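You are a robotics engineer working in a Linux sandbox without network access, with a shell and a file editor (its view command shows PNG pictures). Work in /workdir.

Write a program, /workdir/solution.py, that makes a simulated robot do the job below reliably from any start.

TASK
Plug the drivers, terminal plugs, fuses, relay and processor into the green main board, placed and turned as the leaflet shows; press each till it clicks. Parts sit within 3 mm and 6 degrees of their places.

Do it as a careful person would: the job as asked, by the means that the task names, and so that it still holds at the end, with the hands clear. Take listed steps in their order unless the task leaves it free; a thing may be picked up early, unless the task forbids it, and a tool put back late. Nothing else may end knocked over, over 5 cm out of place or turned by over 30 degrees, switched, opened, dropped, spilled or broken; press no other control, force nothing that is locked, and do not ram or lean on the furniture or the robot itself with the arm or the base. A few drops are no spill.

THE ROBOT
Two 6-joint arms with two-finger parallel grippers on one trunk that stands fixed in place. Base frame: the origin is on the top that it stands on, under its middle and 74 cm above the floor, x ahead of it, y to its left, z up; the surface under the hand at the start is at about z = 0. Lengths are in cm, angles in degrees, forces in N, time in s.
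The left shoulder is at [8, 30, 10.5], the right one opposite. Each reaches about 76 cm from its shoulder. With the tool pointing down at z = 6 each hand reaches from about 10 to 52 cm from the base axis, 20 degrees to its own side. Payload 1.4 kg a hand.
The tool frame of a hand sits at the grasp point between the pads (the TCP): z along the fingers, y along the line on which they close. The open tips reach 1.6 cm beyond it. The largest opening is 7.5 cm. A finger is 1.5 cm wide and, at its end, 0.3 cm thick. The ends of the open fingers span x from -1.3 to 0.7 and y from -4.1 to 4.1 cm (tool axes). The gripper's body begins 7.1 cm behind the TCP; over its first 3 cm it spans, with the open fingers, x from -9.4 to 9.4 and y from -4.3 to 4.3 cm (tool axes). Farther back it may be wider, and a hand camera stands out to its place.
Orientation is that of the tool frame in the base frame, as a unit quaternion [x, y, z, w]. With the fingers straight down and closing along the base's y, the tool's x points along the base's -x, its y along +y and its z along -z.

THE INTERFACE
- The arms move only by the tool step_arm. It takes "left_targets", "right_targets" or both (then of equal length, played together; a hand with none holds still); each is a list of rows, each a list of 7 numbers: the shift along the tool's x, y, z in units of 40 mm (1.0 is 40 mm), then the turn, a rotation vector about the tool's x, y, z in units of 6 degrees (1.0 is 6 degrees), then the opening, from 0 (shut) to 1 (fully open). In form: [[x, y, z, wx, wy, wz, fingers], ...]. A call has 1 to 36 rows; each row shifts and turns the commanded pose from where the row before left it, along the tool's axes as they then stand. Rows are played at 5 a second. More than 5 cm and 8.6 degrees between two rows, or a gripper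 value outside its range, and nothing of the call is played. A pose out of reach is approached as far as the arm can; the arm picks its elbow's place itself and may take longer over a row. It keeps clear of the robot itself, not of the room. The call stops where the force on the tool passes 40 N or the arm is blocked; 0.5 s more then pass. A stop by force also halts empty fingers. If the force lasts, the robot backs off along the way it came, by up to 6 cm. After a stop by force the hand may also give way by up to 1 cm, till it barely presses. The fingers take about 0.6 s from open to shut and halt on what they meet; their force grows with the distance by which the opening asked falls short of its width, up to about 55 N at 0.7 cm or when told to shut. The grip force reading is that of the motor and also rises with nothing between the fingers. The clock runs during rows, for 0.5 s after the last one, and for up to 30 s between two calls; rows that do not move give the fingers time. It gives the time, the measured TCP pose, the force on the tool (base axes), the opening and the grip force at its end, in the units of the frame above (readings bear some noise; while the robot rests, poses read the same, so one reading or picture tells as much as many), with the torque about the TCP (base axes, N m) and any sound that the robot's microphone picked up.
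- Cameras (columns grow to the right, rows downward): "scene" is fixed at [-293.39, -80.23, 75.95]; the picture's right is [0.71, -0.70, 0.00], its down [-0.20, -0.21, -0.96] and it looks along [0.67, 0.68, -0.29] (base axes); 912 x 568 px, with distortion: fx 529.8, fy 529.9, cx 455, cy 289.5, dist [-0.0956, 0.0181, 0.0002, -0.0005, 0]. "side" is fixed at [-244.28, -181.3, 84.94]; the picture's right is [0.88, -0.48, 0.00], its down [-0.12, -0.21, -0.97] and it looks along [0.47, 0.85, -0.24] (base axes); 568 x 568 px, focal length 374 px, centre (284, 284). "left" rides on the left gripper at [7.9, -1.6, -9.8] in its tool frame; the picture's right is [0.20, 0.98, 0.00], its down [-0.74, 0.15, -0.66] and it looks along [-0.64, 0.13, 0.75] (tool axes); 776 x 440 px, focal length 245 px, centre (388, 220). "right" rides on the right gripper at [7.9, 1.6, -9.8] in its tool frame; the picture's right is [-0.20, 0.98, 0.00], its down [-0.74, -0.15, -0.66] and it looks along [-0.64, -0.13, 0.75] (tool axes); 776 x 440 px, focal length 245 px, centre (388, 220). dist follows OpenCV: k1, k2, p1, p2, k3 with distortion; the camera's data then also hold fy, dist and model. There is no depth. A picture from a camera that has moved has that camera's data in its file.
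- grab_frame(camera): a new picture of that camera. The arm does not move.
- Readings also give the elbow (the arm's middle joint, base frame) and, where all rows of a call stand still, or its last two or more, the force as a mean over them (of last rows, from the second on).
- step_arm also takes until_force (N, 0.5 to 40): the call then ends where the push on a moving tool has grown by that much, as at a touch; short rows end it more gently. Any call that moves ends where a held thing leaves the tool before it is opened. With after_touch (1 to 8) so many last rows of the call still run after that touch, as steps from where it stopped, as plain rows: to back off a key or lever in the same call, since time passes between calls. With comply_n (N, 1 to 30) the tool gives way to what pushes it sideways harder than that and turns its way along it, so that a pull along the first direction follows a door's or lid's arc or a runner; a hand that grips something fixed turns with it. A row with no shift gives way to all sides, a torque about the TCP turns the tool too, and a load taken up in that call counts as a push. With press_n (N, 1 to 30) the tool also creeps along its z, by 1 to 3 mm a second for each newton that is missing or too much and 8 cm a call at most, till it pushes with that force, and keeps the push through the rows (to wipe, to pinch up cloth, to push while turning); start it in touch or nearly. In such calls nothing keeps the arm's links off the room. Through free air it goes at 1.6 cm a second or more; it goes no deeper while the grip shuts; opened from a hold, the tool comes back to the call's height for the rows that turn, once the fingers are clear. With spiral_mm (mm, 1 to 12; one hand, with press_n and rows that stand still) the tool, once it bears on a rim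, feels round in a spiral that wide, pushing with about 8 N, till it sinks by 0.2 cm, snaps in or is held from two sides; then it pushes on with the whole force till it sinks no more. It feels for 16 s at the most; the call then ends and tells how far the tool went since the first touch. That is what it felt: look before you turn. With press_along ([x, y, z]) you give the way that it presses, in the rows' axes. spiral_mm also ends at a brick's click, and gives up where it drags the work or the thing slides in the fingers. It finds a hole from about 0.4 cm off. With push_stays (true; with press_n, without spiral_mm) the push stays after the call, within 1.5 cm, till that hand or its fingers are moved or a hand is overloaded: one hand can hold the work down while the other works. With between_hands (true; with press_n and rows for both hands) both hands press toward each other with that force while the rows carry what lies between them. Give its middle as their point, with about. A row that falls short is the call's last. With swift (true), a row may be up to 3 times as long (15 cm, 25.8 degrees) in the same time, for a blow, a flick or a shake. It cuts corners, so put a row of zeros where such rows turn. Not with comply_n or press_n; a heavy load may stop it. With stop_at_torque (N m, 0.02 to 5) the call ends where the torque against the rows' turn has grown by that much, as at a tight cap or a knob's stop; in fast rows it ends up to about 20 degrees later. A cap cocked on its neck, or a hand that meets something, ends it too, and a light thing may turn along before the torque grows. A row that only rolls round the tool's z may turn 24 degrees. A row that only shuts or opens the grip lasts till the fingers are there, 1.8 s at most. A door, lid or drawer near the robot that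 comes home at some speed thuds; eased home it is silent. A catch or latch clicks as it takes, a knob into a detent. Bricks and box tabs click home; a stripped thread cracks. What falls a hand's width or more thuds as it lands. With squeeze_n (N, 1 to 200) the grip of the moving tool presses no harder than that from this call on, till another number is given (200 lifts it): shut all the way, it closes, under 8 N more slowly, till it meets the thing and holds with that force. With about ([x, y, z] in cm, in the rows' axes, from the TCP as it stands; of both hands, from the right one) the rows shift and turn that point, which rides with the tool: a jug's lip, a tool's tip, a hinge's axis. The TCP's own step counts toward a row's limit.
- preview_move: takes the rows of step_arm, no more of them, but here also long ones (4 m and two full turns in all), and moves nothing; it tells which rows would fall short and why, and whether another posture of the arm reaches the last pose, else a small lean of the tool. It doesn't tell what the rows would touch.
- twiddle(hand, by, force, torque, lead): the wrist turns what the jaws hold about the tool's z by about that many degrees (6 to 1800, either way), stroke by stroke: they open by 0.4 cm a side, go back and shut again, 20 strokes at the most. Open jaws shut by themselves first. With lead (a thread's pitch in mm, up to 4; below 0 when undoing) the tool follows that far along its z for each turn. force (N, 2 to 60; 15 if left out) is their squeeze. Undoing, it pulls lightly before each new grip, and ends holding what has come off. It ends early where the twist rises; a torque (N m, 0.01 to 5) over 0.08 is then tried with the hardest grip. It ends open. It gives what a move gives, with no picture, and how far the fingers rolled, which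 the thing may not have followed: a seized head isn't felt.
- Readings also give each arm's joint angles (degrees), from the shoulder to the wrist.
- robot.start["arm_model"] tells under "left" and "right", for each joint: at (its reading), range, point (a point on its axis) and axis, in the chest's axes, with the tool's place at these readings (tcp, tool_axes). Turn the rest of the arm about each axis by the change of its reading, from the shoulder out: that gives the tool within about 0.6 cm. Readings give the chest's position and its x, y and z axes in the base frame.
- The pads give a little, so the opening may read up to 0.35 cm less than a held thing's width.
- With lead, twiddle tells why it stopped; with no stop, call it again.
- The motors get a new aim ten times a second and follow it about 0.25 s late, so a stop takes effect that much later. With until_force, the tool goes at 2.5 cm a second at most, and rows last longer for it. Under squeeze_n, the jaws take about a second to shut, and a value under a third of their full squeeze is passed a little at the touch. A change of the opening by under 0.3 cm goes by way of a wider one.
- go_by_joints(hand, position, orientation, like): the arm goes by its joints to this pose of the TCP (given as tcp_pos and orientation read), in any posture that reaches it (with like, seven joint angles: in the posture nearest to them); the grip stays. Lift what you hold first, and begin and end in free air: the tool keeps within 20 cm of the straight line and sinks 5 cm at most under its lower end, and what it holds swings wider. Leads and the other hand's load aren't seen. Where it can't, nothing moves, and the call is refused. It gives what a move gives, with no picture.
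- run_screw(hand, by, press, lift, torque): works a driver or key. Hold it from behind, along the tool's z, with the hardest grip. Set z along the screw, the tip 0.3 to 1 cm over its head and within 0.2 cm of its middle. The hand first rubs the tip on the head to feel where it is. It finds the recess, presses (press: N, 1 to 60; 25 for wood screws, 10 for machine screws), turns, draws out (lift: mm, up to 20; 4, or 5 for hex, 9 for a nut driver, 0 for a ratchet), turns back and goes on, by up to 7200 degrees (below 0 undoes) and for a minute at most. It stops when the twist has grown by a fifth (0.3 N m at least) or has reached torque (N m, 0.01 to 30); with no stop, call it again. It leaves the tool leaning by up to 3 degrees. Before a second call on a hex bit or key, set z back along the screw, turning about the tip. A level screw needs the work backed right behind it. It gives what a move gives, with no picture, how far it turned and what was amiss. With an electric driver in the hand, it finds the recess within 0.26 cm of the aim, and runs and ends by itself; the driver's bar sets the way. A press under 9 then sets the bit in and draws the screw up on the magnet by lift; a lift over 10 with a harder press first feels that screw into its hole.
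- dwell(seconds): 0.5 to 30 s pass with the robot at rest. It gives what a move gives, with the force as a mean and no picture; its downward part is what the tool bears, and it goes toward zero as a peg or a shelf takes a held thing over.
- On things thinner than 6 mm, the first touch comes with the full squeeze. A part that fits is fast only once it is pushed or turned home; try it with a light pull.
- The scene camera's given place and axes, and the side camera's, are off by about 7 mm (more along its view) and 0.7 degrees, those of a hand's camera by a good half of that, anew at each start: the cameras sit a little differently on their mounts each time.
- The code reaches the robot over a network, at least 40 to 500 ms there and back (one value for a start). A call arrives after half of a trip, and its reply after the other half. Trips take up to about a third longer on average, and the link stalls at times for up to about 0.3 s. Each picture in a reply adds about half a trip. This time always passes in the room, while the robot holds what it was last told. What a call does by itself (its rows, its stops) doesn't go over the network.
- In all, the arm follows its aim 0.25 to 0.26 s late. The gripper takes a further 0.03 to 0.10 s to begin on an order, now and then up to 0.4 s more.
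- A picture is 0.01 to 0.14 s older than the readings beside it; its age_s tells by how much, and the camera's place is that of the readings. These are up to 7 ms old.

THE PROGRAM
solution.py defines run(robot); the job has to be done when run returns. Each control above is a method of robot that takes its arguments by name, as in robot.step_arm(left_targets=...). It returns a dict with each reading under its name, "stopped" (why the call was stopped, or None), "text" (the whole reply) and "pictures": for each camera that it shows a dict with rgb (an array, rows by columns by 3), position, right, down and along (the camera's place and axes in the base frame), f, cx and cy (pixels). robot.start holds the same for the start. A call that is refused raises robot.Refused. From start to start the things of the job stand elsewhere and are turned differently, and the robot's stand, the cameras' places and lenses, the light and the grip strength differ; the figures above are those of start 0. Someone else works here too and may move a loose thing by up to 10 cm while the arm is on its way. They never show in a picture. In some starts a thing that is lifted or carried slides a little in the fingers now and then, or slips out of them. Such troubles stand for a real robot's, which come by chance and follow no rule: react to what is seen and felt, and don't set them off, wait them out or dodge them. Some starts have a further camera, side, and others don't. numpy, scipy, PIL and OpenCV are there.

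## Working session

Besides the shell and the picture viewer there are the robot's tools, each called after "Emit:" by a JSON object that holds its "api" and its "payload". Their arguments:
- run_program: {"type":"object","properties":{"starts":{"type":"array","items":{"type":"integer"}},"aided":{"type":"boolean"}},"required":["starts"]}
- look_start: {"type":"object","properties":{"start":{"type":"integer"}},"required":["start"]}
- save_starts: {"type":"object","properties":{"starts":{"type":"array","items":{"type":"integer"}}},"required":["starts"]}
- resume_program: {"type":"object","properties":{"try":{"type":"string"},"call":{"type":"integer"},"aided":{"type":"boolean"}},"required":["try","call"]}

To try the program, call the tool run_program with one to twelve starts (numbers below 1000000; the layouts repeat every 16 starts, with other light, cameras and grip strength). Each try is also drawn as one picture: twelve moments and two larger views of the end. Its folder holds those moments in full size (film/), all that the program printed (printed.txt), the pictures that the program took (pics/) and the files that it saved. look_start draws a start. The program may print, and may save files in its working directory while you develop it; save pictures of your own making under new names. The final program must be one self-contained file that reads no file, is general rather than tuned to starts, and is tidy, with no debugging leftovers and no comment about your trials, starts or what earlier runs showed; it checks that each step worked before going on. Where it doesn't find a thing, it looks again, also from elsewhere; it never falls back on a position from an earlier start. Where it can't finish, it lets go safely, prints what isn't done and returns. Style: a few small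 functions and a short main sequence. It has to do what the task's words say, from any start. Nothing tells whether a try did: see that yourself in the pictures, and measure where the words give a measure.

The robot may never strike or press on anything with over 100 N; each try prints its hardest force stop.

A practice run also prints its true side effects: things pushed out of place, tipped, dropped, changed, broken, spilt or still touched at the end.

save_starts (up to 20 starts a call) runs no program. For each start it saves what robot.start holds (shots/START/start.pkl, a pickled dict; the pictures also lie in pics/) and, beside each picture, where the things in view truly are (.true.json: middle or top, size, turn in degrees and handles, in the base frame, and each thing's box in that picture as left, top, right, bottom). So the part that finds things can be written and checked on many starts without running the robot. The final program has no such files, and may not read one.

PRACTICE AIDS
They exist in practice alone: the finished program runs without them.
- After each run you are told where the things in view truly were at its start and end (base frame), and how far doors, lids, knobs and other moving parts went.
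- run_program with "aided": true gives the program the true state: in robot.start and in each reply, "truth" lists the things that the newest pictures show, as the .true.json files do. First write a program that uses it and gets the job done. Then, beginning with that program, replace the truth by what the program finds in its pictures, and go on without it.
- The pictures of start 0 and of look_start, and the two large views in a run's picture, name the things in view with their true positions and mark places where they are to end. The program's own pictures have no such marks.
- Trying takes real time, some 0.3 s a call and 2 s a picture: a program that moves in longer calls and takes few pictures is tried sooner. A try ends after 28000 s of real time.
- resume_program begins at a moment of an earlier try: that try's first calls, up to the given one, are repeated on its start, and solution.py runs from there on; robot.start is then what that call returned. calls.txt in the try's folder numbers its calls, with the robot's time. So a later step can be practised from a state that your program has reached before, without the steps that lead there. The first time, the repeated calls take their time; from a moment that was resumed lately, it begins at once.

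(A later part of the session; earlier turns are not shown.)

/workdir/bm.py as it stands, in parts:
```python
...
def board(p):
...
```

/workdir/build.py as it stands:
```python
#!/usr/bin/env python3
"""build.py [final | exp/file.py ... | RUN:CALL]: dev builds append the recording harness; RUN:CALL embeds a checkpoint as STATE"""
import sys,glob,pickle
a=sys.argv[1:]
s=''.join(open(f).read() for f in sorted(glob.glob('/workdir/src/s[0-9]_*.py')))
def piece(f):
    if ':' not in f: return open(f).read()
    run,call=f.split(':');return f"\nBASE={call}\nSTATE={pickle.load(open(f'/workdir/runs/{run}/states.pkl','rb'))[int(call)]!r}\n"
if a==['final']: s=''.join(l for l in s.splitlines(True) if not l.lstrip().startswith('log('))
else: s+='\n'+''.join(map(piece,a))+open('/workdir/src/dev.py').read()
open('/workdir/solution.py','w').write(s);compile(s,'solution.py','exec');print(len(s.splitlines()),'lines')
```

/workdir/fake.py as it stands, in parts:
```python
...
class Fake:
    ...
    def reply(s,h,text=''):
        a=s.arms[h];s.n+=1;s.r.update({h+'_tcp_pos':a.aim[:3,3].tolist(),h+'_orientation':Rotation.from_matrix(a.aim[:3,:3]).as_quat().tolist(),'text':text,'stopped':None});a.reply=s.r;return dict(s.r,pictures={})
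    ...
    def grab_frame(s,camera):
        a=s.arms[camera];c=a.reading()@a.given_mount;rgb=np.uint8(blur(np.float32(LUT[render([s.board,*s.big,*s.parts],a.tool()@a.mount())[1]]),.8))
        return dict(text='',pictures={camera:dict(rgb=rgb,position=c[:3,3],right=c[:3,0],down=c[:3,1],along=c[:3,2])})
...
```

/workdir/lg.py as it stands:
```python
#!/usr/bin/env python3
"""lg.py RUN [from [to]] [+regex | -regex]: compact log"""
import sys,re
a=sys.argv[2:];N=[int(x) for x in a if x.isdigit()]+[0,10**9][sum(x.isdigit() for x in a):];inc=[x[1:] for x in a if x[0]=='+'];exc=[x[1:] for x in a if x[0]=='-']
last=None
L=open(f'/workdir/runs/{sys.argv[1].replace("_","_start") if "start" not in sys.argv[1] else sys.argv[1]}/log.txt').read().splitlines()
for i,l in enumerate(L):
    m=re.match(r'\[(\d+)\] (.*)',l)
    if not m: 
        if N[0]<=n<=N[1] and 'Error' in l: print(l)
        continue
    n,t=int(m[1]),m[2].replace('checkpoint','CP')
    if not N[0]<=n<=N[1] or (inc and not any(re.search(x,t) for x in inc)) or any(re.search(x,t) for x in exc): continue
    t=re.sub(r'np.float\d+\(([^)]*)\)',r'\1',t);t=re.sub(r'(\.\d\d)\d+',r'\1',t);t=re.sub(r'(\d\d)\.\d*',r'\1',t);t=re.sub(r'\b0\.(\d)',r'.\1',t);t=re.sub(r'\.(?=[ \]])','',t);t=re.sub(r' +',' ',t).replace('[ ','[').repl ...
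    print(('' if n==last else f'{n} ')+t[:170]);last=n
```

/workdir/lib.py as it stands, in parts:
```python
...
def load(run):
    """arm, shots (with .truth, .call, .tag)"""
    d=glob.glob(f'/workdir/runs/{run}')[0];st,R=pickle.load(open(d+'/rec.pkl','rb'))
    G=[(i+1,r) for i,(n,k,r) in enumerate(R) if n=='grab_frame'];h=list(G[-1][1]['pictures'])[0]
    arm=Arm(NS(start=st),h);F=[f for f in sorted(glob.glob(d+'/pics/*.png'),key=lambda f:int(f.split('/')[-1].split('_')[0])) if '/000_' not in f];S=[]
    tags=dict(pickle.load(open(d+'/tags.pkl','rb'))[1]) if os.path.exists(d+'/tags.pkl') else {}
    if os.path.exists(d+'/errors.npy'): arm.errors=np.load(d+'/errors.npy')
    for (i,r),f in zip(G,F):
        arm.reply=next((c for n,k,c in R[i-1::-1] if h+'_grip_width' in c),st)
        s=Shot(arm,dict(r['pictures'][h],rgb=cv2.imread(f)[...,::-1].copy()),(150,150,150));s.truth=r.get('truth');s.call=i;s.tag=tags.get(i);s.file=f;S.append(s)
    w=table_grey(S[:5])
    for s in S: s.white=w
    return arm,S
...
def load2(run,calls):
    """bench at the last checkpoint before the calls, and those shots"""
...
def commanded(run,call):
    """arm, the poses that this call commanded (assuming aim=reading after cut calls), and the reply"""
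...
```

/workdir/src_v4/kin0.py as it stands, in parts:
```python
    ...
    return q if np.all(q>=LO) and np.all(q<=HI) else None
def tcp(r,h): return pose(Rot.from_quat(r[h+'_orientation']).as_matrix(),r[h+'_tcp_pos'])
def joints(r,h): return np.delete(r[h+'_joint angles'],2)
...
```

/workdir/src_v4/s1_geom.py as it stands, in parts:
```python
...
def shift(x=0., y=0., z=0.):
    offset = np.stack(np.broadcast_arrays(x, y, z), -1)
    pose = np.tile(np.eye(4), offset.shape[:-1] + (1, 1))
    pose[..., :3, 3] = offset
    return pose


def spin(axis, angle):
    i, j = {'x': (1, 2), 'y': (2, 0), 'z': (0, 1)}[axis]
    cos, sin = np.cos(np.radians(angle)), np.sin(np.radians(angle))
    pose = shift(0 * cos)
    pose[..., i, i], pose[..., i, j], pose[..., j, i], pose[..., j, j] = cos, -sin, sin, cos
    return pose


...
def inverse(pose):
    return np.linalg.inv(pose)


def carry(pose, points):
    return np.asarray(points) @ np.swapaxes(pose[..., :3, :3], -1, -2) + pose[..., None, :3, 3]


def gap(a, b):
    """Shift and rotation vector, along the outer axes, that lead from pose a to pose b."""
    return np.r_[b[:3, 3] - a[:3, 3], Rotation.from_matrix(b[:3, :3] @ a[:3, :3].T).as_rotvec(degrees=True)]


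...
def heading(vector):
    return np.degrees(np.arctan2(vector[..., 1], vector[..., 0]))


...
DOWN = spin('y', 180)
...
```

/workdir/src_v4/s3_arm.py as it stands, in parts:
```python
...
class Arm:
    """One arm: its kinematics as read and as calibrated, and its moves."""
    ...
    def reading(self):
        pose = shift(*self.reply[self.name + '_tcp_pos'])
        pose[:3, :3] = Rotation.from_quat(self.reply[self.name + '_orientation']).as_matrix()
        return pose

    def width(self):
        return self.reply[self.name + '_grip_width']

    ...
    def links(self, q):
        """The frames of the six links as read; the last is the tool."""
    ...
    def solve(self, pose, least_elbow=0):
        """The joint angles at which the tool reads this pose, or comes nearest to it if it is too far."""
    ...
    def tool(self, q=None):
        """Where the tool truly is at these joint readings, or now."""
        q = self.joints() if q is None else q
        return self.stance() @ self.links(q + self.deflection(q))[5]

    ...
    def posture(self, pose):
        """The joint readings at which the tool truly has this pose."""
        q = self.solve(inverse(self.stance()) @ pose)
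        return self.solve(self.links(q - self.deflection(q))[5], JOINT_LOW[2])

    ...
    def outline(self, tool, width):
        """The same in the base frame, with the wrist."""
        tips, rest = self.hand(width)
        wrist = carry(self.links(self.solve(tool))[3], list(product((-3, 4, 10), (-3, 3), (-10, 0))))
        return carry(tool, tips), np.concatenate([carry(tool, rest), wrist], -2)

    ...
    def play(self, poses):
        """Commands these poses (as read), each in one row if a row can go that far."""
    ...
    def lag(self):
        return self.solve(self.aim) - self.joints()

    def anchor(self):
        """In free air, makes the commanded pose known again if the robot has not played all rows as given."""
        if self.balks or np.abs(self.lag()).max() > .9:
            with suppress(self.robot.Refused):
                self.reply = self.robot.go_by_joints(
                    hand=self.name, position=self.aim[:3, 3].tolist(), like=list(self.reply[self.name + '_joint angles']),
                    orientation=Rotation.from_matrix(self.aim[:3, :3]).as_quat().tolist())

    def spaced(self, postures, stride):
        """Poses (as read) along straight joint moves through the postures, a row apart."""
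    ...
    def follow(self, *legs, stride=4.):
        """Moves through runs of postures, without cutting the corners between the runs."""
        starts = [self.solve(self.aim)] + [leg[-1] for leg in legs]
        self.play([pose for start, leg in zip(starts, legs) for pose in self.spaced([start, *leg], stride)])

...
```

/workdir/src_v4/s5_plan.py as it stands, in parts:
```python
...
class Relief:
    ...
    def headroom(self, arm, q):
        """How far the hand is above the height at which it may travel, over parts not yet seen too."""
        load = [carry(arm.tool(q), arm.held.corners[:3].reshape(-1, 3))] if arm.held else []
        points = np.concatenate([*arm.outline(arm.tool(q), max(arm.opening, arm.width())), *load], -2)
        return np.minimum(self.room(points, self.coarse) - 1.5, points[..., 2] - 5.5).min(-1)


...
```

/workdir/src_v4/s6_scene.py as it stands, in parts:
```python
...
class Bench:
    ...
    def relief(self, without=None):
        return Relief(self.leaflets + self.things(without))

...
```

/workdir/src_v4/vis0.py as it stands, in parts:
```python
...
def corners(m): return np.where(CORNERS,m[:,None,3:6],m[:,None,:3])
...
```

```bash
cd /workdir && export OMP_NUM_THREADS=1; cat > /tmp/a.py <<'E'
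from lib import *
st,R=pickle.load(open('runs/037_start26/rec.pkl','rb'));last=None
for i,(n,k,r) in enumerate(R):
    for t in r.get('truth') or []:
        m=t.get('centre')
        if m and np.hypot(m[0]-44,m[1]-23.2)<1 and (m,t['tilt'])!=last: print(i+1,t);last=m,t['tilt']
# all final tilts
for f in sorted(glob.glob('runs/03[67]_start*/rec.pkl')):
    st,R=pickle.load(open(f,'rb'));T={}
    for n,k,r in R:
        for t in r.get('truth') or []:
            if 'centre' in t and 2.9<t['centre'][2]<3.9 and 'board' not in t['name']: T[t['name'],round(t['centre'][0]/2),round(t['centre'][1]/2)]=t
    L=[r['truth'] for n,k,r in R if r.get('truth')][-3:]
    print(f[5:16],sorted({(t['name'][:8],t['centre'][2],t['tilt']) for l in L for t in l if 'centre' in t and t.get('tilt',0)>=2 and t['centre'][2]<4.2}))
E
python3 - < /tmp/a.py | cut -c1-200
```

```text
268 {'name': 'terminal plug', 'centre': [44.0, 23.2, 6.9], 'size': [2.2, 1.4, 2.6], 'yaw': -52.0, 'tilt': 1, 'foot_top_z': [5.6, 8.2]}
269 {'name': 'terminal plug', 'centre': [44.0, 23.2, 6.8], 'size': [2.2, 1.4, 2.6], 'yaw': -52.0, 'tilt': 0, 'foot_top_z': [5.5, 8.1]}
270 {'name': 'terminal plug', 'centre': [44.1, 23.1, 4.6], 'size': [2.2, 1.4, 2.6], 'yaw': -52.0, 'tilt': 1, 'foot_top_z': [3.3, 5.8]}
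272 {'name': 'terminal plug', 'centre': [44.0, 23.2, 3.8], 'size': [2.2, 1.4, 2.6], 'yaw': -52.0, 'tilt': 1, 'foot_top_z': [2.5, 5.1]}
273 {'name': 'terminal plug', 'centre': [44.0, 23.2, 3.7], 'size': [2.2, 1.4, 2.6], 'yaw': -52.0, 'tilt': 1, 'foot_top_z': [2.4, 5.0]}
274 {'name': 'terminal plug', 'centre': [44.0, 23.2, 3.2], 'size': [2.2, 1.4, 2.6], 'yaw': -52.0, 'tilt': 1, 'foot_top_z': [1.9, 4.5]}
346 {'name': 'terminal plug', 'centre': [43.9, 23.1, 3.4], 'size': [2.2, 1.4, 2.6], 'yaw': -52.0, 'tilt': 10, 'foot_top_z': [2.0, 4.8]}
349 {'name': 'terminal plug', 'centre': [43.9, 23.1, 3.4], 'size': [2.2, 1.4, 2.6], 'yaw': -52.0, 'tilt': 9, 'foot_top_z': [2.0, 4.8]}
356 {'name': 'terminal plug', 'centre': [43.9, 23.1, 3.4], 'size': [2.2, 1.4, 2.6], 'yaw': -52.0, 'tilt': 8, 'foot_top_z': [2.1, 4.8]}
385 {'name': 'terminal plug', 'centre': [43.9, 23.1, 3.5], 'size': [2.2, 1.4, 2.6], 'yaw': -52.0, 'tilt': 8, 'foot_top_z': [2.1, 4.8]}
407 {'name': 'terminal plug', 'centre': [43.9, 23.1, 3.4], 'size': [2.2, 1.4, 2.6], 'yaw': -52.0, 'tilt': 7, 'foot_top_z': [2.1, 4.8]}
540 {'name': 'terminal plug', 'centre': [43.9, 23.1, 3.4], 'size': [2.2, 1.4, 2.6], 'yaw': -52.0, 'tilt': 6, 'foot_top_z': [2.1, 4.8]}
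610 {'name': 'terminal plug', 'centre': [43.9, 23.1, 3.4], 'size': [2.2, 1.4, 2.6], 'yaw': -52.0, 'tilt': 5, 'foot_top_z': [2.1, 4.8]}
613 {'name': 'terminal plug', 'centre': [43.9, 23.2, 3.4], 'size': [2.2, 1.4, 2.6], 'yaw': -52.0, 'tilt': 5, 'foot_top_z': [2.1, 4.8]}
642 {'name': 'terminal plug', 'centre': [44.0, 23.2, 3.4], 'size': [2.2, 1.4, 2.6], 'yaw': -52.0, 'tilt': 5, 'foot_top_z': [2.1, 4.8]}
656 {'name': 'terminal plug', 'centre': [44.0, 23.2, 3.4], 'size': [2.2, 1.4, 2.6], 'yaw': -52.0, 'tilt': 4, 'foot_top_z': [2.1, 4.8]}
036_start13 [('motor dr', 3.2, 3)]
036_start15 []
036_start2/ []
036_start3/ []
036_start4/ [('plug-in ', 0.4, 90)]
036_start5/ []
036_start8/ [('power re', 3.6, 2)]
036_start9/ []
037_start16 []
037_start20 [('plug-in ', 1.5, 90), ('terminal', 3.3, 3)]
037_start22 [('motor dr', 3.3, 4)]
037_start25 [('motor dr', 3.2, 2)]
037_start26 [('motor dr', 3.2, 2), ('terminal', 2.8, 103), ('terminal', 3.4, 4)]
037_start27 []
037_start28 [('terminal', 3.3, 2), ('terminal', 3.3, 3)]
037_start30 [('motor dr', 3.2, 2)]
```

```bash
cd /workdir && export OMP_NUM_THREADS=1; cat > knocks.py <<'E'
#!/usr/bin/env python3
"""knocks.py GLOB: seated parts whose tilt jumped while not being handled (aided runs)"""
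import glob,pickle,sys,numpy as np
for f in sorted(glob.glob(f'/workdir/runs/{sys.argv[1]}_start*/rec.pkl')):
    st,R=pickle.load(open(f,'rb'));T=[];h=[k for n,k,r in R if n=='grab_frame'][0]['camera']
    for i,(n,k,r) in enumerate(R):
        tcp=r.get(h+'_tcp_pos')
        for t in r.get('truth') or []:
            if 'centre' in t and 2.9<t['centre'][2]<3.9 and 'board' not in t['name']:
                o=next((o for o in T if np.linalg.norm(np.subtract(o['c'],t['centre']))<.6),None)
                if not o: T.append(dict(c=t['centre'],tilt=t['tilt'],first=i,last=i));continue
                if t['tilt']-o['tilt']>=2 and o['tilt']<5 and i-o['first']>6: print(f[14:25],o['last']+1,i+1,t['name'],t['centre'],o['tilt'],'->',t['tilt'],'tcp',tcp)
                o.update(tilt=t['tilt'],last=i)
E
chmod +x knocks.py; ./knocks.py '0[23][67]'; cat > /tmp/a.py <<'E'
from lib import *
b,_=load2('037_26',[345]);arm=b.arm
a2,P,r=commanded('037_26',346)
rel=b.relief()
B=b.board.pose
for p in P:
    q=arm.solve(p);t=arm.tool(q)
    tips,rest=arm.outline(t,2.)
    pts=np.vstack([tips,rest,carry(t,arm.held.corners[:3].reshape(-1,3))])
    room=rel.room(pts,rel.medium);i=room.argmin()
    print(q.round(),(inverse(B)@t)[:3,3].round(1),'headroom',rel.headroom(arm,q[None]).round(1),'room',room.min().round(1),carry(inverse(B),[pts[i]])[0].round(1),i,len(pts))
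print(gap(P[-1],a2.reading()))
E
python3 - < /tmp/a.py
```

```text
026_start14 14 32 plug-in fuse [19.7, -14.6, 3.0] 4 -> 13 tcp [19.97, -14.6, 4.52]
027_start10 261 262 terminal plug [33.1, 37.0, 3.2] 0 -> 3 tcp [28.9, 33.36, 7.47]
027_start14 483 484 motor driver [45.5, -34.2, 3.2] 0 -> 5 tcp [32.77, -25.15, 9.71]
027_start14 294 492 motor driver [45.5, -34.3, 3.3] 1 -> 3 tcp None
027_start14 489 499 terminal plug [35.3, -33.5, 3.3] 0 -> 4 tcp [29.36, -15.07, 15.66]
037_start26 345 346 terminal plug [43.9, 23.1, 3.4] 1 -> 10 tcp [32.97, 26.83, 6.52]
037_start28 132 318 terminal plug [29.0, -31.2, 3.3] 2 -> 8 tcp None
[  7.  64.  33.  34. 115.  22.] [24.8 29.4  7.8] headroom [-0.5] room 4.3 [25.4 32.4  5.2] 240 254
[  7.  65.  31.  36. 115.  22.] [24.8 29.4  8.3] headroom [0.] room 4.8 [25.4 32.5  5.7] 240 254
[ 10.  56.  44.  34. 117.  25.] [24.5 26.3  9.3] headroom [1.3] room 6.8 [24.5 26.7  6.6] 238 254
[ 12.  48.  55.  34. 120.  28.] [23.7 22.9 10.7] headroom [2.6] room 7.7 [22.7 22.9  8.6] 246 254
[ 14.  40.  65.  34. 122.  31.] [22.3 19.6 11.7] headroom [3.5] room 8.0 [22.6 22.5  8.9] 240 254
[ 16.  33.  75.  33. 124.  34.] [20.6 16.3 12.3] headroom [4.1] room 8.6 [20.8 19.2  9.5] 240 254
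[ 18.  25.  85.  33. 126.  37.] [18.5 13.2 12.6] headroom [4.4] room 9.9 [18.6 16.1  9.8] 240 254
[ 20.  19.  94.  33. 129.  39.] [16.2 10.3 12.6] headroom [4.4] room 9.9 [12.6  6.7 14.4] 147 254
[ 22.  12. 103.  33. 131.  42.] [13.6  7.5 12.3] headroom [3.6] room 7.3 [11.9  7.2 11.8] 63 254
[ 23.   5. 112.  33. 132.  44.] [10.9  5.  11.7] headroom [2.9] room 4.5 [10.7  5.3  9. ] 238 254
[ 25.  -1. 120.  32. 134.  47.] [ 8.1  2.7 10.8] headroom [2.1] room 3.6 [7.9 5.6 8.1] 240 254
[ 27.  -7. 129.  32. 136.  49.] [5.2 0.6 9.7] headroom [0.9] room 3.8 [6.4 4.  7.6] 252 254
[ 28. -14. 137.  32. 138.  52.] [ 2.2 -1.3  8.3] headroom [0.1] room 2.9 [ 1.9 -0.9  5.6] 238 254
[ 28. -14. 137.  32. 138.  52.] [ 2.2 -1.3  8.2] headroom [0.1] room 2.9 [ 1.9 -0.9  5.6] 238 254
[-0.49  0.27 -0.88  0.38  1.38 -0.11]
```

```bash
cd /workdir && cat exp/wedge.py | head -20; cat > exp/dyn.py <<'E'
LIMIT=900
def run(robot):
    arm=Arm(robot,'left')
    a,b=np.array([7,47,31,36,100,22.]),np.array([20,-25,125,32,100,50.])
    print(arm.links(a)[5][:3,3],arm.links(b)[5][:3,3])
    arm.follow([b],stride=3)
    for stride in (4,2):
      for k in (0,1,2,3):
        for goal in (a,b):
            P=arm.spaced([arm.solve(arm.aim),goal],stride);t=arm.reply['t']
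            arm.play(P+[P[-1]]*k)
            print(stride,k,len(P),round(arm.reply['t']-t,1),arm.lag().round(1),gap(arm.aim,arm.reading()).round(1)[:3])
            arm.play([arm.aim]*3)
    for n in (2,3,4,6,8):
        arm.follow([a],stride=2.5);arm.play([arm.aim]*3)
        P=arm.spaced([a,b],4)[:n];t=arm.reply['t'];arm.play(P)
        print('first',n,round(arm.reply['t']-t,1),arm.lag().round(1),gap(arm.aim,arm.reading()).round(1)[:3])
E
./build.py exp/dyn.py
```

```text
LIMIT=900
def run(robot):
    bench,X=restore(robot,STATE);bench.troubles={};s=[s for s in SOCKETS if s[0]=='yellow fuse'][0]
    fill(bench,s);finish(bench)
1786 lines
```

Emit:
{"api": "run_program", "payload": {"starts": [26], "aided": true}}

```text
start 26: the program ran to its end; ended at 112 s after 48 calls; force stops 0; side effects: none; picture: runs/038_start26/film.png
truly, at the start (base frame, cm): green main board middle [32.6, 28.3, 1.4], turned -52.0 degrees; motor driver middle [48.9, 15.3, 1.2], turned 156.0 degrees; motor driver middle [71.9, 27.8, 1.2], turned 118.0 degrees; motor driver middle [54.7, 56.0, 1.2], turned 90.0 degrees; motor driver middle [53.1, 40.2, 2.2], turned -75.0 degrees; motor driver middle [50.6, 30.3, 1.1], turned -19.0 degrees; motor driver middle [49.1, 52.6, 1.2], turned 118.0 degrees; terminal plug middle [15.9, 9.7, 2.3], turned -32.0 degrees; terminal plug middle [30.1, 9.1, 1.3], turned -146.0 degrees; terminal plug middle [55.1, 13.4, 1.3], turned 128.0 degrees; terminal plug middle [11.7, -3.1, 1.3], turned -70.0 degrees; terminal plug middle [41.4, -1.6, 1.3], turned 1.0 degrees; terminal plug middle [47.2, 9.0, 1.3], turned 108.0 degrees; plug-in fuse middle [75.5, 30.2, 0.4], turned 16.0 degrees; plug-in fuse middle [63.4, 30.9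, 1.4], turned 89.0 degrees; power relay middle [26.3, -4.1, 2.6], turned -1.0 degrees
truly, at the end (base frame, cm): green main board middle [32.6, 28.3, 1.4], turned -52.0 degrees; motor driver middle [48.9, 15.3, 1.2], turned 156.0 degrees; motor driver middle [71.9, 27.8, 1.2], turned 118.0 degrees; motor driver middle [54.7, 56.0, 1.2], turned 90.0 degrees; motor driver middle [53.1, 40.2, 2.2], turned -75.0 degrees; motor driver middle [50.6, 30.3, 1.1], turned -19.0 degrees; motor driver middle [49.1, 52.6, 1.2], turned 118.0 degrees; terminal plug middle [15.9, 9.7, 2.3], turned -32.0 degrees; terminal plug middle [30.1, 9.1, 1.3], turned -146.0 degrees; terminal plug middle [55.1, 13.4, 1.3], turned 128.0 degrees; terminal plug middle [41.4, -1.6, 1.3], turned 1.0 degrees; terminal plug middle [47.2, 9.0, 1.3], turned 108.0 degrees; plug-in fuse middle [75.5, 30.2, 0.4], turned 16.0 degrees; plug-in fuse middle [63.4, 30.9, 1.4], turned 89.0 degrees; power relay middle [26.3, -4.1, 2.6], turned -1.0 degrees; processor module middle [32.4, -10.5, 1.1], turned -18.0 degrees
[70.01 23.41 25.96] [36.13 18.57 17.68]
4 0 10 2.7 [-0.   0.2 -0.6 -1.  -0.1 -0.2] [-0.3  0.  -0.6]
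4 0 10 2.7 [ 0.1 -0.1 -0.4  1.4  0.1  0.1] [ 0.3 -0.1  0. ]
4 1 10 2.9 [ 0.  -3.2  4.7 -3.7 -0.  -0.2] [ 0.1  0.  -1.3]
4 1 10 2.9 [ 0.4 -0.3 -1.7  1.3  0.4  0.4] [-0.   0.2 -1. ]
4 2 10 3.1 [ 0.1 -3.2  3.6 -2.6  0.2 -0.2] [ 0.3 -0.  -1.7]
4 2 10 3.1 [ 0.2 -0.1 -1.8  0.9  0.2  0.3] [-0.2  0.2 -1.1]
4 3 10 3.2 [ 0.1 -2.   1.4 -1.2  0.2 -0. ] [ 0.3 -0.  -1.5]
4 3 10 3.3 [ 0.3 -0.3 -1.5  0.9  0.2  0.5] [-0.1  0.2 -1. ]
2 0 19 4.5 [ 0.  -0.6  0.7 -1.4  0.1 -0.2] [-0.1 -0.  -0.6]
2 0 19 4.4 [-0.1 -0.1  0.2  0.3 -0.1 -0.1] [ 0.2 -0.1  0.2]
2 1 19 4.7 [-0.1 -1.2  1.8 -1.6  0.1 -0.1] [ 0.  -0.1 -0.5]
2 1 19 4.7 [ 0.4 -0.5  0.8  0.2  0.4  0.4] [0.4 0.  0.3]
2 2 19 4.9 [-0.1 -2.8  3.7 -2.8  0.1 -0.3] [ 0.2 -0.2 -1.3]
2 2 19 4.9 [ 0.3 -0.1  0.3  0.3  0.3  0.3] [0.2 0.  0.2]
2 3 19 5.0 [-0.1 -3.1  4.7 -2.5 -0.1 -0.2] [ 0.4 -0.2 -0.8]
2 3 19 5.1 [ 0.  -0.4  0.7 -0.2 -0.1  0. ] [ 0.2 -0.   0.3]
first 2 1.1 [ 0.  -0.1  1.5  0.8 -0.1  0.1] [0.4 0.  1.3]
first 3 1.2 [ 0.2  0.3 -0.2  2.1  0.   0.1] [0.5 0.1 0.8]
first 4 1.4 [ 0.   0.   0.7  1.2 -0.2 -0.1] [0.4 0.  1. ]
first 6 1.8 [-0.  -0.1  0.6  1.7 -0.1  0.1] [ 0.6 -0.1  0.9]
first 8 2.3 [-0.  -0.4 -0.3  2.   0.2  0.1] [ 0.6 -0.2  0.1]
real 53 s, cpu 1 s
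```

```bash
cd /workdir && export OMP_NUM_THREADS=1; cat > path.py <<'E'
from lib import *
def show(run,call):
    b,_=load2(run,[call-1]);arm=b.arm
    a2,P,r=commanded(run,call)
    rel=b.relief();B=b.board.pose;print(run,call)
    for p in P[-9:]:
        q=arm.solve(p);t=arm.tool(q)
        tips,rest=arm.outline(t,a2.width())
        pts=np.vstack([tips,rest]+([carry(t,arm.held.corners[:3].reshape(-1,3))] if arm.held else []))
        room=rel.room(pts,rel.medium);i=room.argmin()
        print(q.round(),(inverse(B)@t)[:3,3].round(1),'room',room.min().round(1),carry(inverse(B),[pts[i]])[0].round(1),i)
    print(gap(P[-1],a2.reading()))
E
python3 - <<'E'
from path import *
show('027_10',262);show('027_14',484)
E
./lg.py 037_28 296 330 '-stock|upset|grip' | cut -c1-150
```

```text
027_10 262
[-12.  49.  39.  81.  91.   4.] [ 2.8 21.7 10.4] room 5.9 [ 2.3 21.   7.8] 244
[-11.  41.  52.  78.  92.   8.] [ 1.9 19.1 11.4] room 6.9 [ 1.4 18.3  8.8] 244
[-11.  32.  65.  75.  92.  11.] [ 0.8 16.  12. ] room 8.5 [ 0.9 17.8  9.5] 242
[-10.  24.  77.  71.  93.  15.] [-0.6 12.7 12. ] room 9.4 [-1.1 11.9  9.4] 244
[-10.  16.  89.  68.  94.  18.] [-2.1  9.4 11.6] room 7.2 [-1.9  8.4  9. ] 240
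[-10.   9.  99.  66.  94.  21.] [-3.6  6.2 10.8] room 3.7 [-3.3  5.2  8.2] 240
[ -9.   2. 109.  63.  95.  24.] [-5.1  3.1  9.6] room 2.5 [-5.3  4.8  7. ] 242
[ -9.  -5. 119.  61.  96.  26.] [-6.6  0.1  8.2] room 3.0 [-6.9 -0.9  5.6] 244
[ -9.  -5. 119.  61.  96.  26.] [-6.6  0.1  8.1] room 2.9 [-6.9 -0.9  5.6] 244
[ 0.27  0.1  -0.38 -0.06 -1.66 -0.23]
027_14 484
[ 4. 29. 74. 76. 89.  5.] [-3.9 -3.2  9.8] room 4.1 [-4.7 -3.7  6.8] 242
[ 5. 26. 78. 76. 88. -2.] [-2.3 -2.7 10. ] room 3.6 [-1.2 -1.4  8. ] 230
[ 6. 24. 81. 76. 87. -8.] [-0.7 -2.1 10.2] room 3.1 [ 0.4 -1.2  7.5] 240
[  7.  21.  85.  76.  86. -15.] [ 0.7 -1.5 10.3] room 3.3 [ 1.7 -0.4  7.6] 238
[  8.  18.  89.  76.  84. -21.] [ 2.2 -0.8 10.4] room 3.3 [3.1 0.4 7.7] 238
[ 10.  16.  92.  76.  83. -28.] [ 3.6 -0.2 10.4] room 3.0 [ 3.6 -1.1  7.4] 242
[ 11.  13.  96.  77.  82. -34.] [ 4.9  0.5 10.3] room 3.0 [ 5.1 -0.5  7.3] 242
[ 12.  11.  99.  77.  81. -41.] [ 6.3  1.2 10.1] room 2.9 [6.7 0.2 7.2] 242
[ 12.  11.  99.  77.  81. -41.] [ 6.3  1.2 10.1] room 2.9 [6.7 0.2 7.2] 242
[ 1.53 -0.35 -0.31 -1.06 -3.21  0.31]
296 press 5 [-1.5, -.5, 7.0] [.11 -.12 .21 .11 -.75 -.07]
297 press 10 [-.5, .3, 10] [.15 -.17 -.06 -.29 -.49 .03]
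298 SAYS heard: snap
press 15 [.1, -.3, 12] [.17 -.24 -.43 -.23 -.63 -.11]
299 press 20 [-2.0, .9, 16] [.22 -.24 -.49 -.21 -.66 .03]
304 check [(.75, .9)] [] [.03 -.04 -.03 0 -.93 .31] d [.02 .05 -.08] tilt 0/0 dyaw -1
CP 304 t=732 ('red driver', 2.2, .4)
310 last look [-.32 -.06 -.06 -.08 -.01 -.29] red driver at [12 -32 1.03] r 7 up [0 0 1] yaw 117 sh .27 cv .33 | d [-.1 .08 -.17] tilt 0/0 dyaw -1
312 SAYS right hand out of reach, approached as far as the arm can: row 1 (row 1: the arm would meet the robot's body; short by .3 cm and .0 degrees)
SETBACK the arm fell short 
CP 312 t=756 ('red driver', 2.2, .4)
318 rake 36 [265 4.13 1.39 16 -37 -8.75] [25 9 138 68 108 50] [-.34 -4.11 0]
322 raked [.29 -2.76 .09 3.24 -1.35 -1.87]
323 CP 323 t=786 ('red driver', 2.2, .4)
329 last look [-.16 .16 -.05 .13 -.08 -.65] red driver at [12 -34 .99] r 7 up [-.6 0 .8] yaw -84 sh .86 cv .19 | d [.01 .26 -.11] tilt 37/37 dyaw -1
```

```bash
cd /workdir && cat > exp/dyn.py <<'E'
LIMIT=900
def run(robot):
    arm=Arm(robot,'left');arm.opening=1.
    G=[np.array([30.1,9.1,1.3]),np.array([41.4,-1.6,1.3])]
    def pose(az,r,h): return shift(*arm.foot[:2])@spin('z',az)@shift(r,0,h)@spin('y',-15)@DOWN
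    def look():
        T=[np.array(t['centre']) for t in robot.grab_frame(camera='left').get('truth') or [] if 'plug' in t['name'] and 'centre' in t and 'fuse' not in t['name']]
        out=[]
        for i,g in enumerate(G):
            t=min(T,key=lambda t:np.linalg.norm(t-g));out.append(round(float(np.linalg.norm(t-g)),1));G[i]=t
        return out
    variants={'1.5':[1.5]*20,'2.5':[2.5]*12,'ease':[1,2,3,4,4,4,4,3.5,2.5,1.5,.5],'4':[3.75]*8}
    az=heading(G[0]-arm.foot)
    arm.follow([arm.posture(pose(az,25,15))],stride=2)
    for h in (10,9,8,7,6,5.5,5,4.5,4,3.5,3):
        for name in list(variants):
            az=heading(G[0]-arm.foot)
            arm.follow([arm.posture(pose(az,r,z)) for r,z in ((25,13),(35,13),(45,13),(51,h+1),(52,h))],stride=2)
            arm.balks=1;arm.anchor();q=arm.joints()
            arm.play([arm.links(arm.posture(pose(az,52-d,h)))[5] for d in np.cumsum(variants[name])])
            g=gap(arm.aim,arm.reading())
            arm.follow([arm.posture(pose(az,25,13))],stride=2)
            m=look();print(h,name,q.round(),g.round(1),m,G[0] if m[0]>.25 else '')
            if m[0]>.25: del variants[name]
E
./build.py exp/dyn.py
```

```text
1793 lines
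```

Emit:
{"api": "run_program", "payload": {"starts": [26], "aided": true}}

```text
start 26: the program ran to its end; ended at 282 s after 141 calls; force stops 0; side effects: none; picture: runs/039_start26/film.png
truly, at the start (base frame, cm): green main board middle [32.6, 28.3, 1.4], turned -52.0 degrees; motor driver middle [48.9, 15.3, 1.2], turned 156.0 degrees; motor driver middle [71.9, 27.8, 1.2], turned 118.0 degrees; motor driver middle [54.7, 56.0, 1.2], turned 90.0 degrees; motor driver middle [53.1, 40.2, 2.2], turned -75.0 degrees; motor driver middle [50.6, 30.3, 1.1], turned -19.0 degrees; motor driver middle [49.1, 52.6, 1.2], turned 118.0 degrees; terminal plug middle [15.9, 9.7, 2.3], turned -32.0 degrees; terminal plug middle [30.1, 9.1, 1.3], turned -146.0 degrees; terminal plug middle [55.1, 13.4, 1.3], turned 128.0 degrees; terminal plug middle [11.7, -3.1, 1.3], turned -70.0 degrees; terminal plug middle [41.4, -1.6, 1.3], turned 1.0 degrees; terminal plug middle [47.2, 9.0, 1.3], turned 108.0 degrees; plug-in fuse middle [75.5, 30.2, 0.4], turned 16.0 degrees; plug-in fuse middle [63.4, 30.9, 1.4], turned 89.0 degrees; power relay middle [26.3, -4.1, 2.6], turned -1.0 degrees
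truly, at the end (base frame, cm): green main board middle [32.6, 28.3, 1.4], turned -52.0 degrees; motor driver middle [48.9, 15.3, 1.2], turned 156.0 degrees; motor driver middle [71.9, 27.8, 1.2], turned 118.0 degrees; motor driver middle [54.7, 56.0, 1.2], turned 90.0 degrees; motor driver middle [53.1, 40.2, 2.2], turned -75.0 degrees; motor driver middle [50.6, 30.3, 1.1], turned -19.0 degrees; motor driver middle [49.1, 52.6, 1.2], turned 118.0 degrees; terminal plug middle [15.9, 9.7, 2.3], turned -32.0 degrees; terminal plug middle [22.8, 18.4, 0.7], turned 159.0 degrees; terminal plug middle [55.1, 13.4, 1.3], turned 128.0 degrees; terminal plug middle [41.0, 0.7, 0.7], turned 17.0 degrees; terminal plug middle [47.2, 9.0, 1.3], turned 108.0 degrees; plug-in fuse middle [75.5, 30.2, 0.4], turned 16.0 degrees; plug-in fuse middle [63.4, 30.9, 1.4], turned 89.0 degrees; power relay middle [26.3, -4.1, 2.6], turned -1.0 degrees; processor module middle [32.4, -10.5, 1.1], turned -18.0 degrees
10 1.5 [41. 57. 28. 80. 89.  0.] [ 0.2 -0.   0.  -0.5 -0.1 -0. ] [0.0, 0.0] 
10 2.5 [41. 56. 29. 80. 89.  0.] [-0.   0.2 -0.4  0.1  0.4 -0.3] [0.0, 0.0] 
10 ease [41. 56. 29. 80. 89.  0.] [-0.3  0.3 -0.7  0.5  0.9 -0.2] [0.0, 0.0] 
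10 4 [41. 57. 27. 80. 89.  1.] [ 0.1  0.1 -0.3 -0.   0.2 -0.1] [0.0, 0.0] 
9 1.5 [41. 58. 27. 80. 89.  0.] [ 0.2 -0.1  0.1 -0.4 -0.1 -0.2] [0.0, 0.0] 
9 2.5 [41. 57. 29. 79. 89.  0.] [-0.2  0.1 -0.4  0.   0.3 -0.2] [0.0, 0.0] 
9 ease [41. 57. 28. 79. 89.  0.] [-0.4  0.3 -0.6  0.5  0.9 -0.2] [0.0, 0.0] 
9 4 [41. 57. 28. 79. 89.  0.] [-0.   0.1 -0.3  0.   0.3 -0.1] [0.0, 0.0] 
8 1.5 [41. 58. 29. 78. 89.  0.] [ 0.2 -0.1  0.  -0.4 -0.2 -0.2] [0.0, 0.0] 
8 2.5 [41. 58. 29. 78. 89.  0.] [ 0.   0.4 -0.5  0.2  0.4 -0.1] [0.0, 0.0] 
8 ease [41. 59. 27. 79. 89.  0.] [-0.3  0.4 -0.8  0.5  1.  -0.2] [0.0, 0.0] 
8 4 [41. 58. 30. 77. 89.  0.] [-0.1  0.  -0.4  0.   0.3 -0.2] [0.0, 0.0] 
7 1.5 [41. 59. 28. 77. 89.  1.] [ 0.2 -0.1  0.  -0.1 -0.1 -0.2] [0.0, 0.0] 
7 2.5 [41. 58. 30. 76. 89.  0.] [-0.   0.1 -0.2  0.1  0.1 -0.2] [0.0, 0.0] 
7 ease [41. 59. 28. 77. 90.  0.] [-0.4  0.4 -0.7  0.7  0.7 -0.2] [3.4, 0.0] [28.2 11.8  0.7]
7 4 [39. 58. 30. 76. 90.  1.] [-0.1  0.2 -0.4  0.3  0.3 -0.2] [0.0, 0.0] 
6 1.5 [39. 61. 26. 77. 90.  0.] [ 0.3 -0.  -0.  -0.2 -0.2  0. ] [0.0, 2.4] 
6 2.5 [40. 60. 28. 77. 90.  1.] [-0.2  0.3 -0.4  0.3  0.4 -0.1] [0.0, 0.0] 
6 4 [39. 60. 28. 76. 90.  0.] [ 0.3  0.3 -0.3  0.2 -0.  -0.1] [7.0, 0.0] [24.1 17.5  0.7]
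5.5 1.5 [35. 60. 29. 75. 90.  0.] [ 0.2 -0.1  0.  -0.2 -0.2 -0.2] [0.0, 0.0] 
5.5 2.5 [35. 60. 30. 75. 90.  0.] [-0.1  0.3 -0.4  0.2  0.4 -0.3] [0.0, 0.0] 
5 1.5 [35. 62. 27. 76. 90.  0.] [ 0.2 -0.1 -0.  -0.3 -0.4 -0.2] [0.0, 0.0] 
5 2.5 [35. 61. 29. 75. 90.  0.] [-0.2  0.2 -0.4  0.2  0.4 -0.2] [0.0, 0.0] 
4.5 1.5 [35. 62. 27. 75. 90.  0.] [ 0.2 -0.1  0.  -0.2 -0.3 -0.2] [0.0, 0.0] 
4.5 2.5 [35. 62. 28. 75. 90.  0.] [-0.1  0.2 -0.4  0.2  0.3 -0.2] [1.6, 0.0] [22.8 18.4  0.7]
4 1.5 [35. 63. 28. 74. 90.  0.] [ 0.3 -0.1  0.  -0.1 -0.3 -0.1] [0.0, 0.0] 
3.5 1.5 [35. 63. 28. 74. 90.  0.] [ 0.2 -0.1 -0.  -0.3 -0.4 -0.1] [0.0, 0.0] 
3 1.5 [35. 62. 31. 72. 90.  0.] [ 0.3 -0.   0.  -0.2 -0.4 -0.2] [0.0, 0.0] 
real 142 s, cpu 2 s
```

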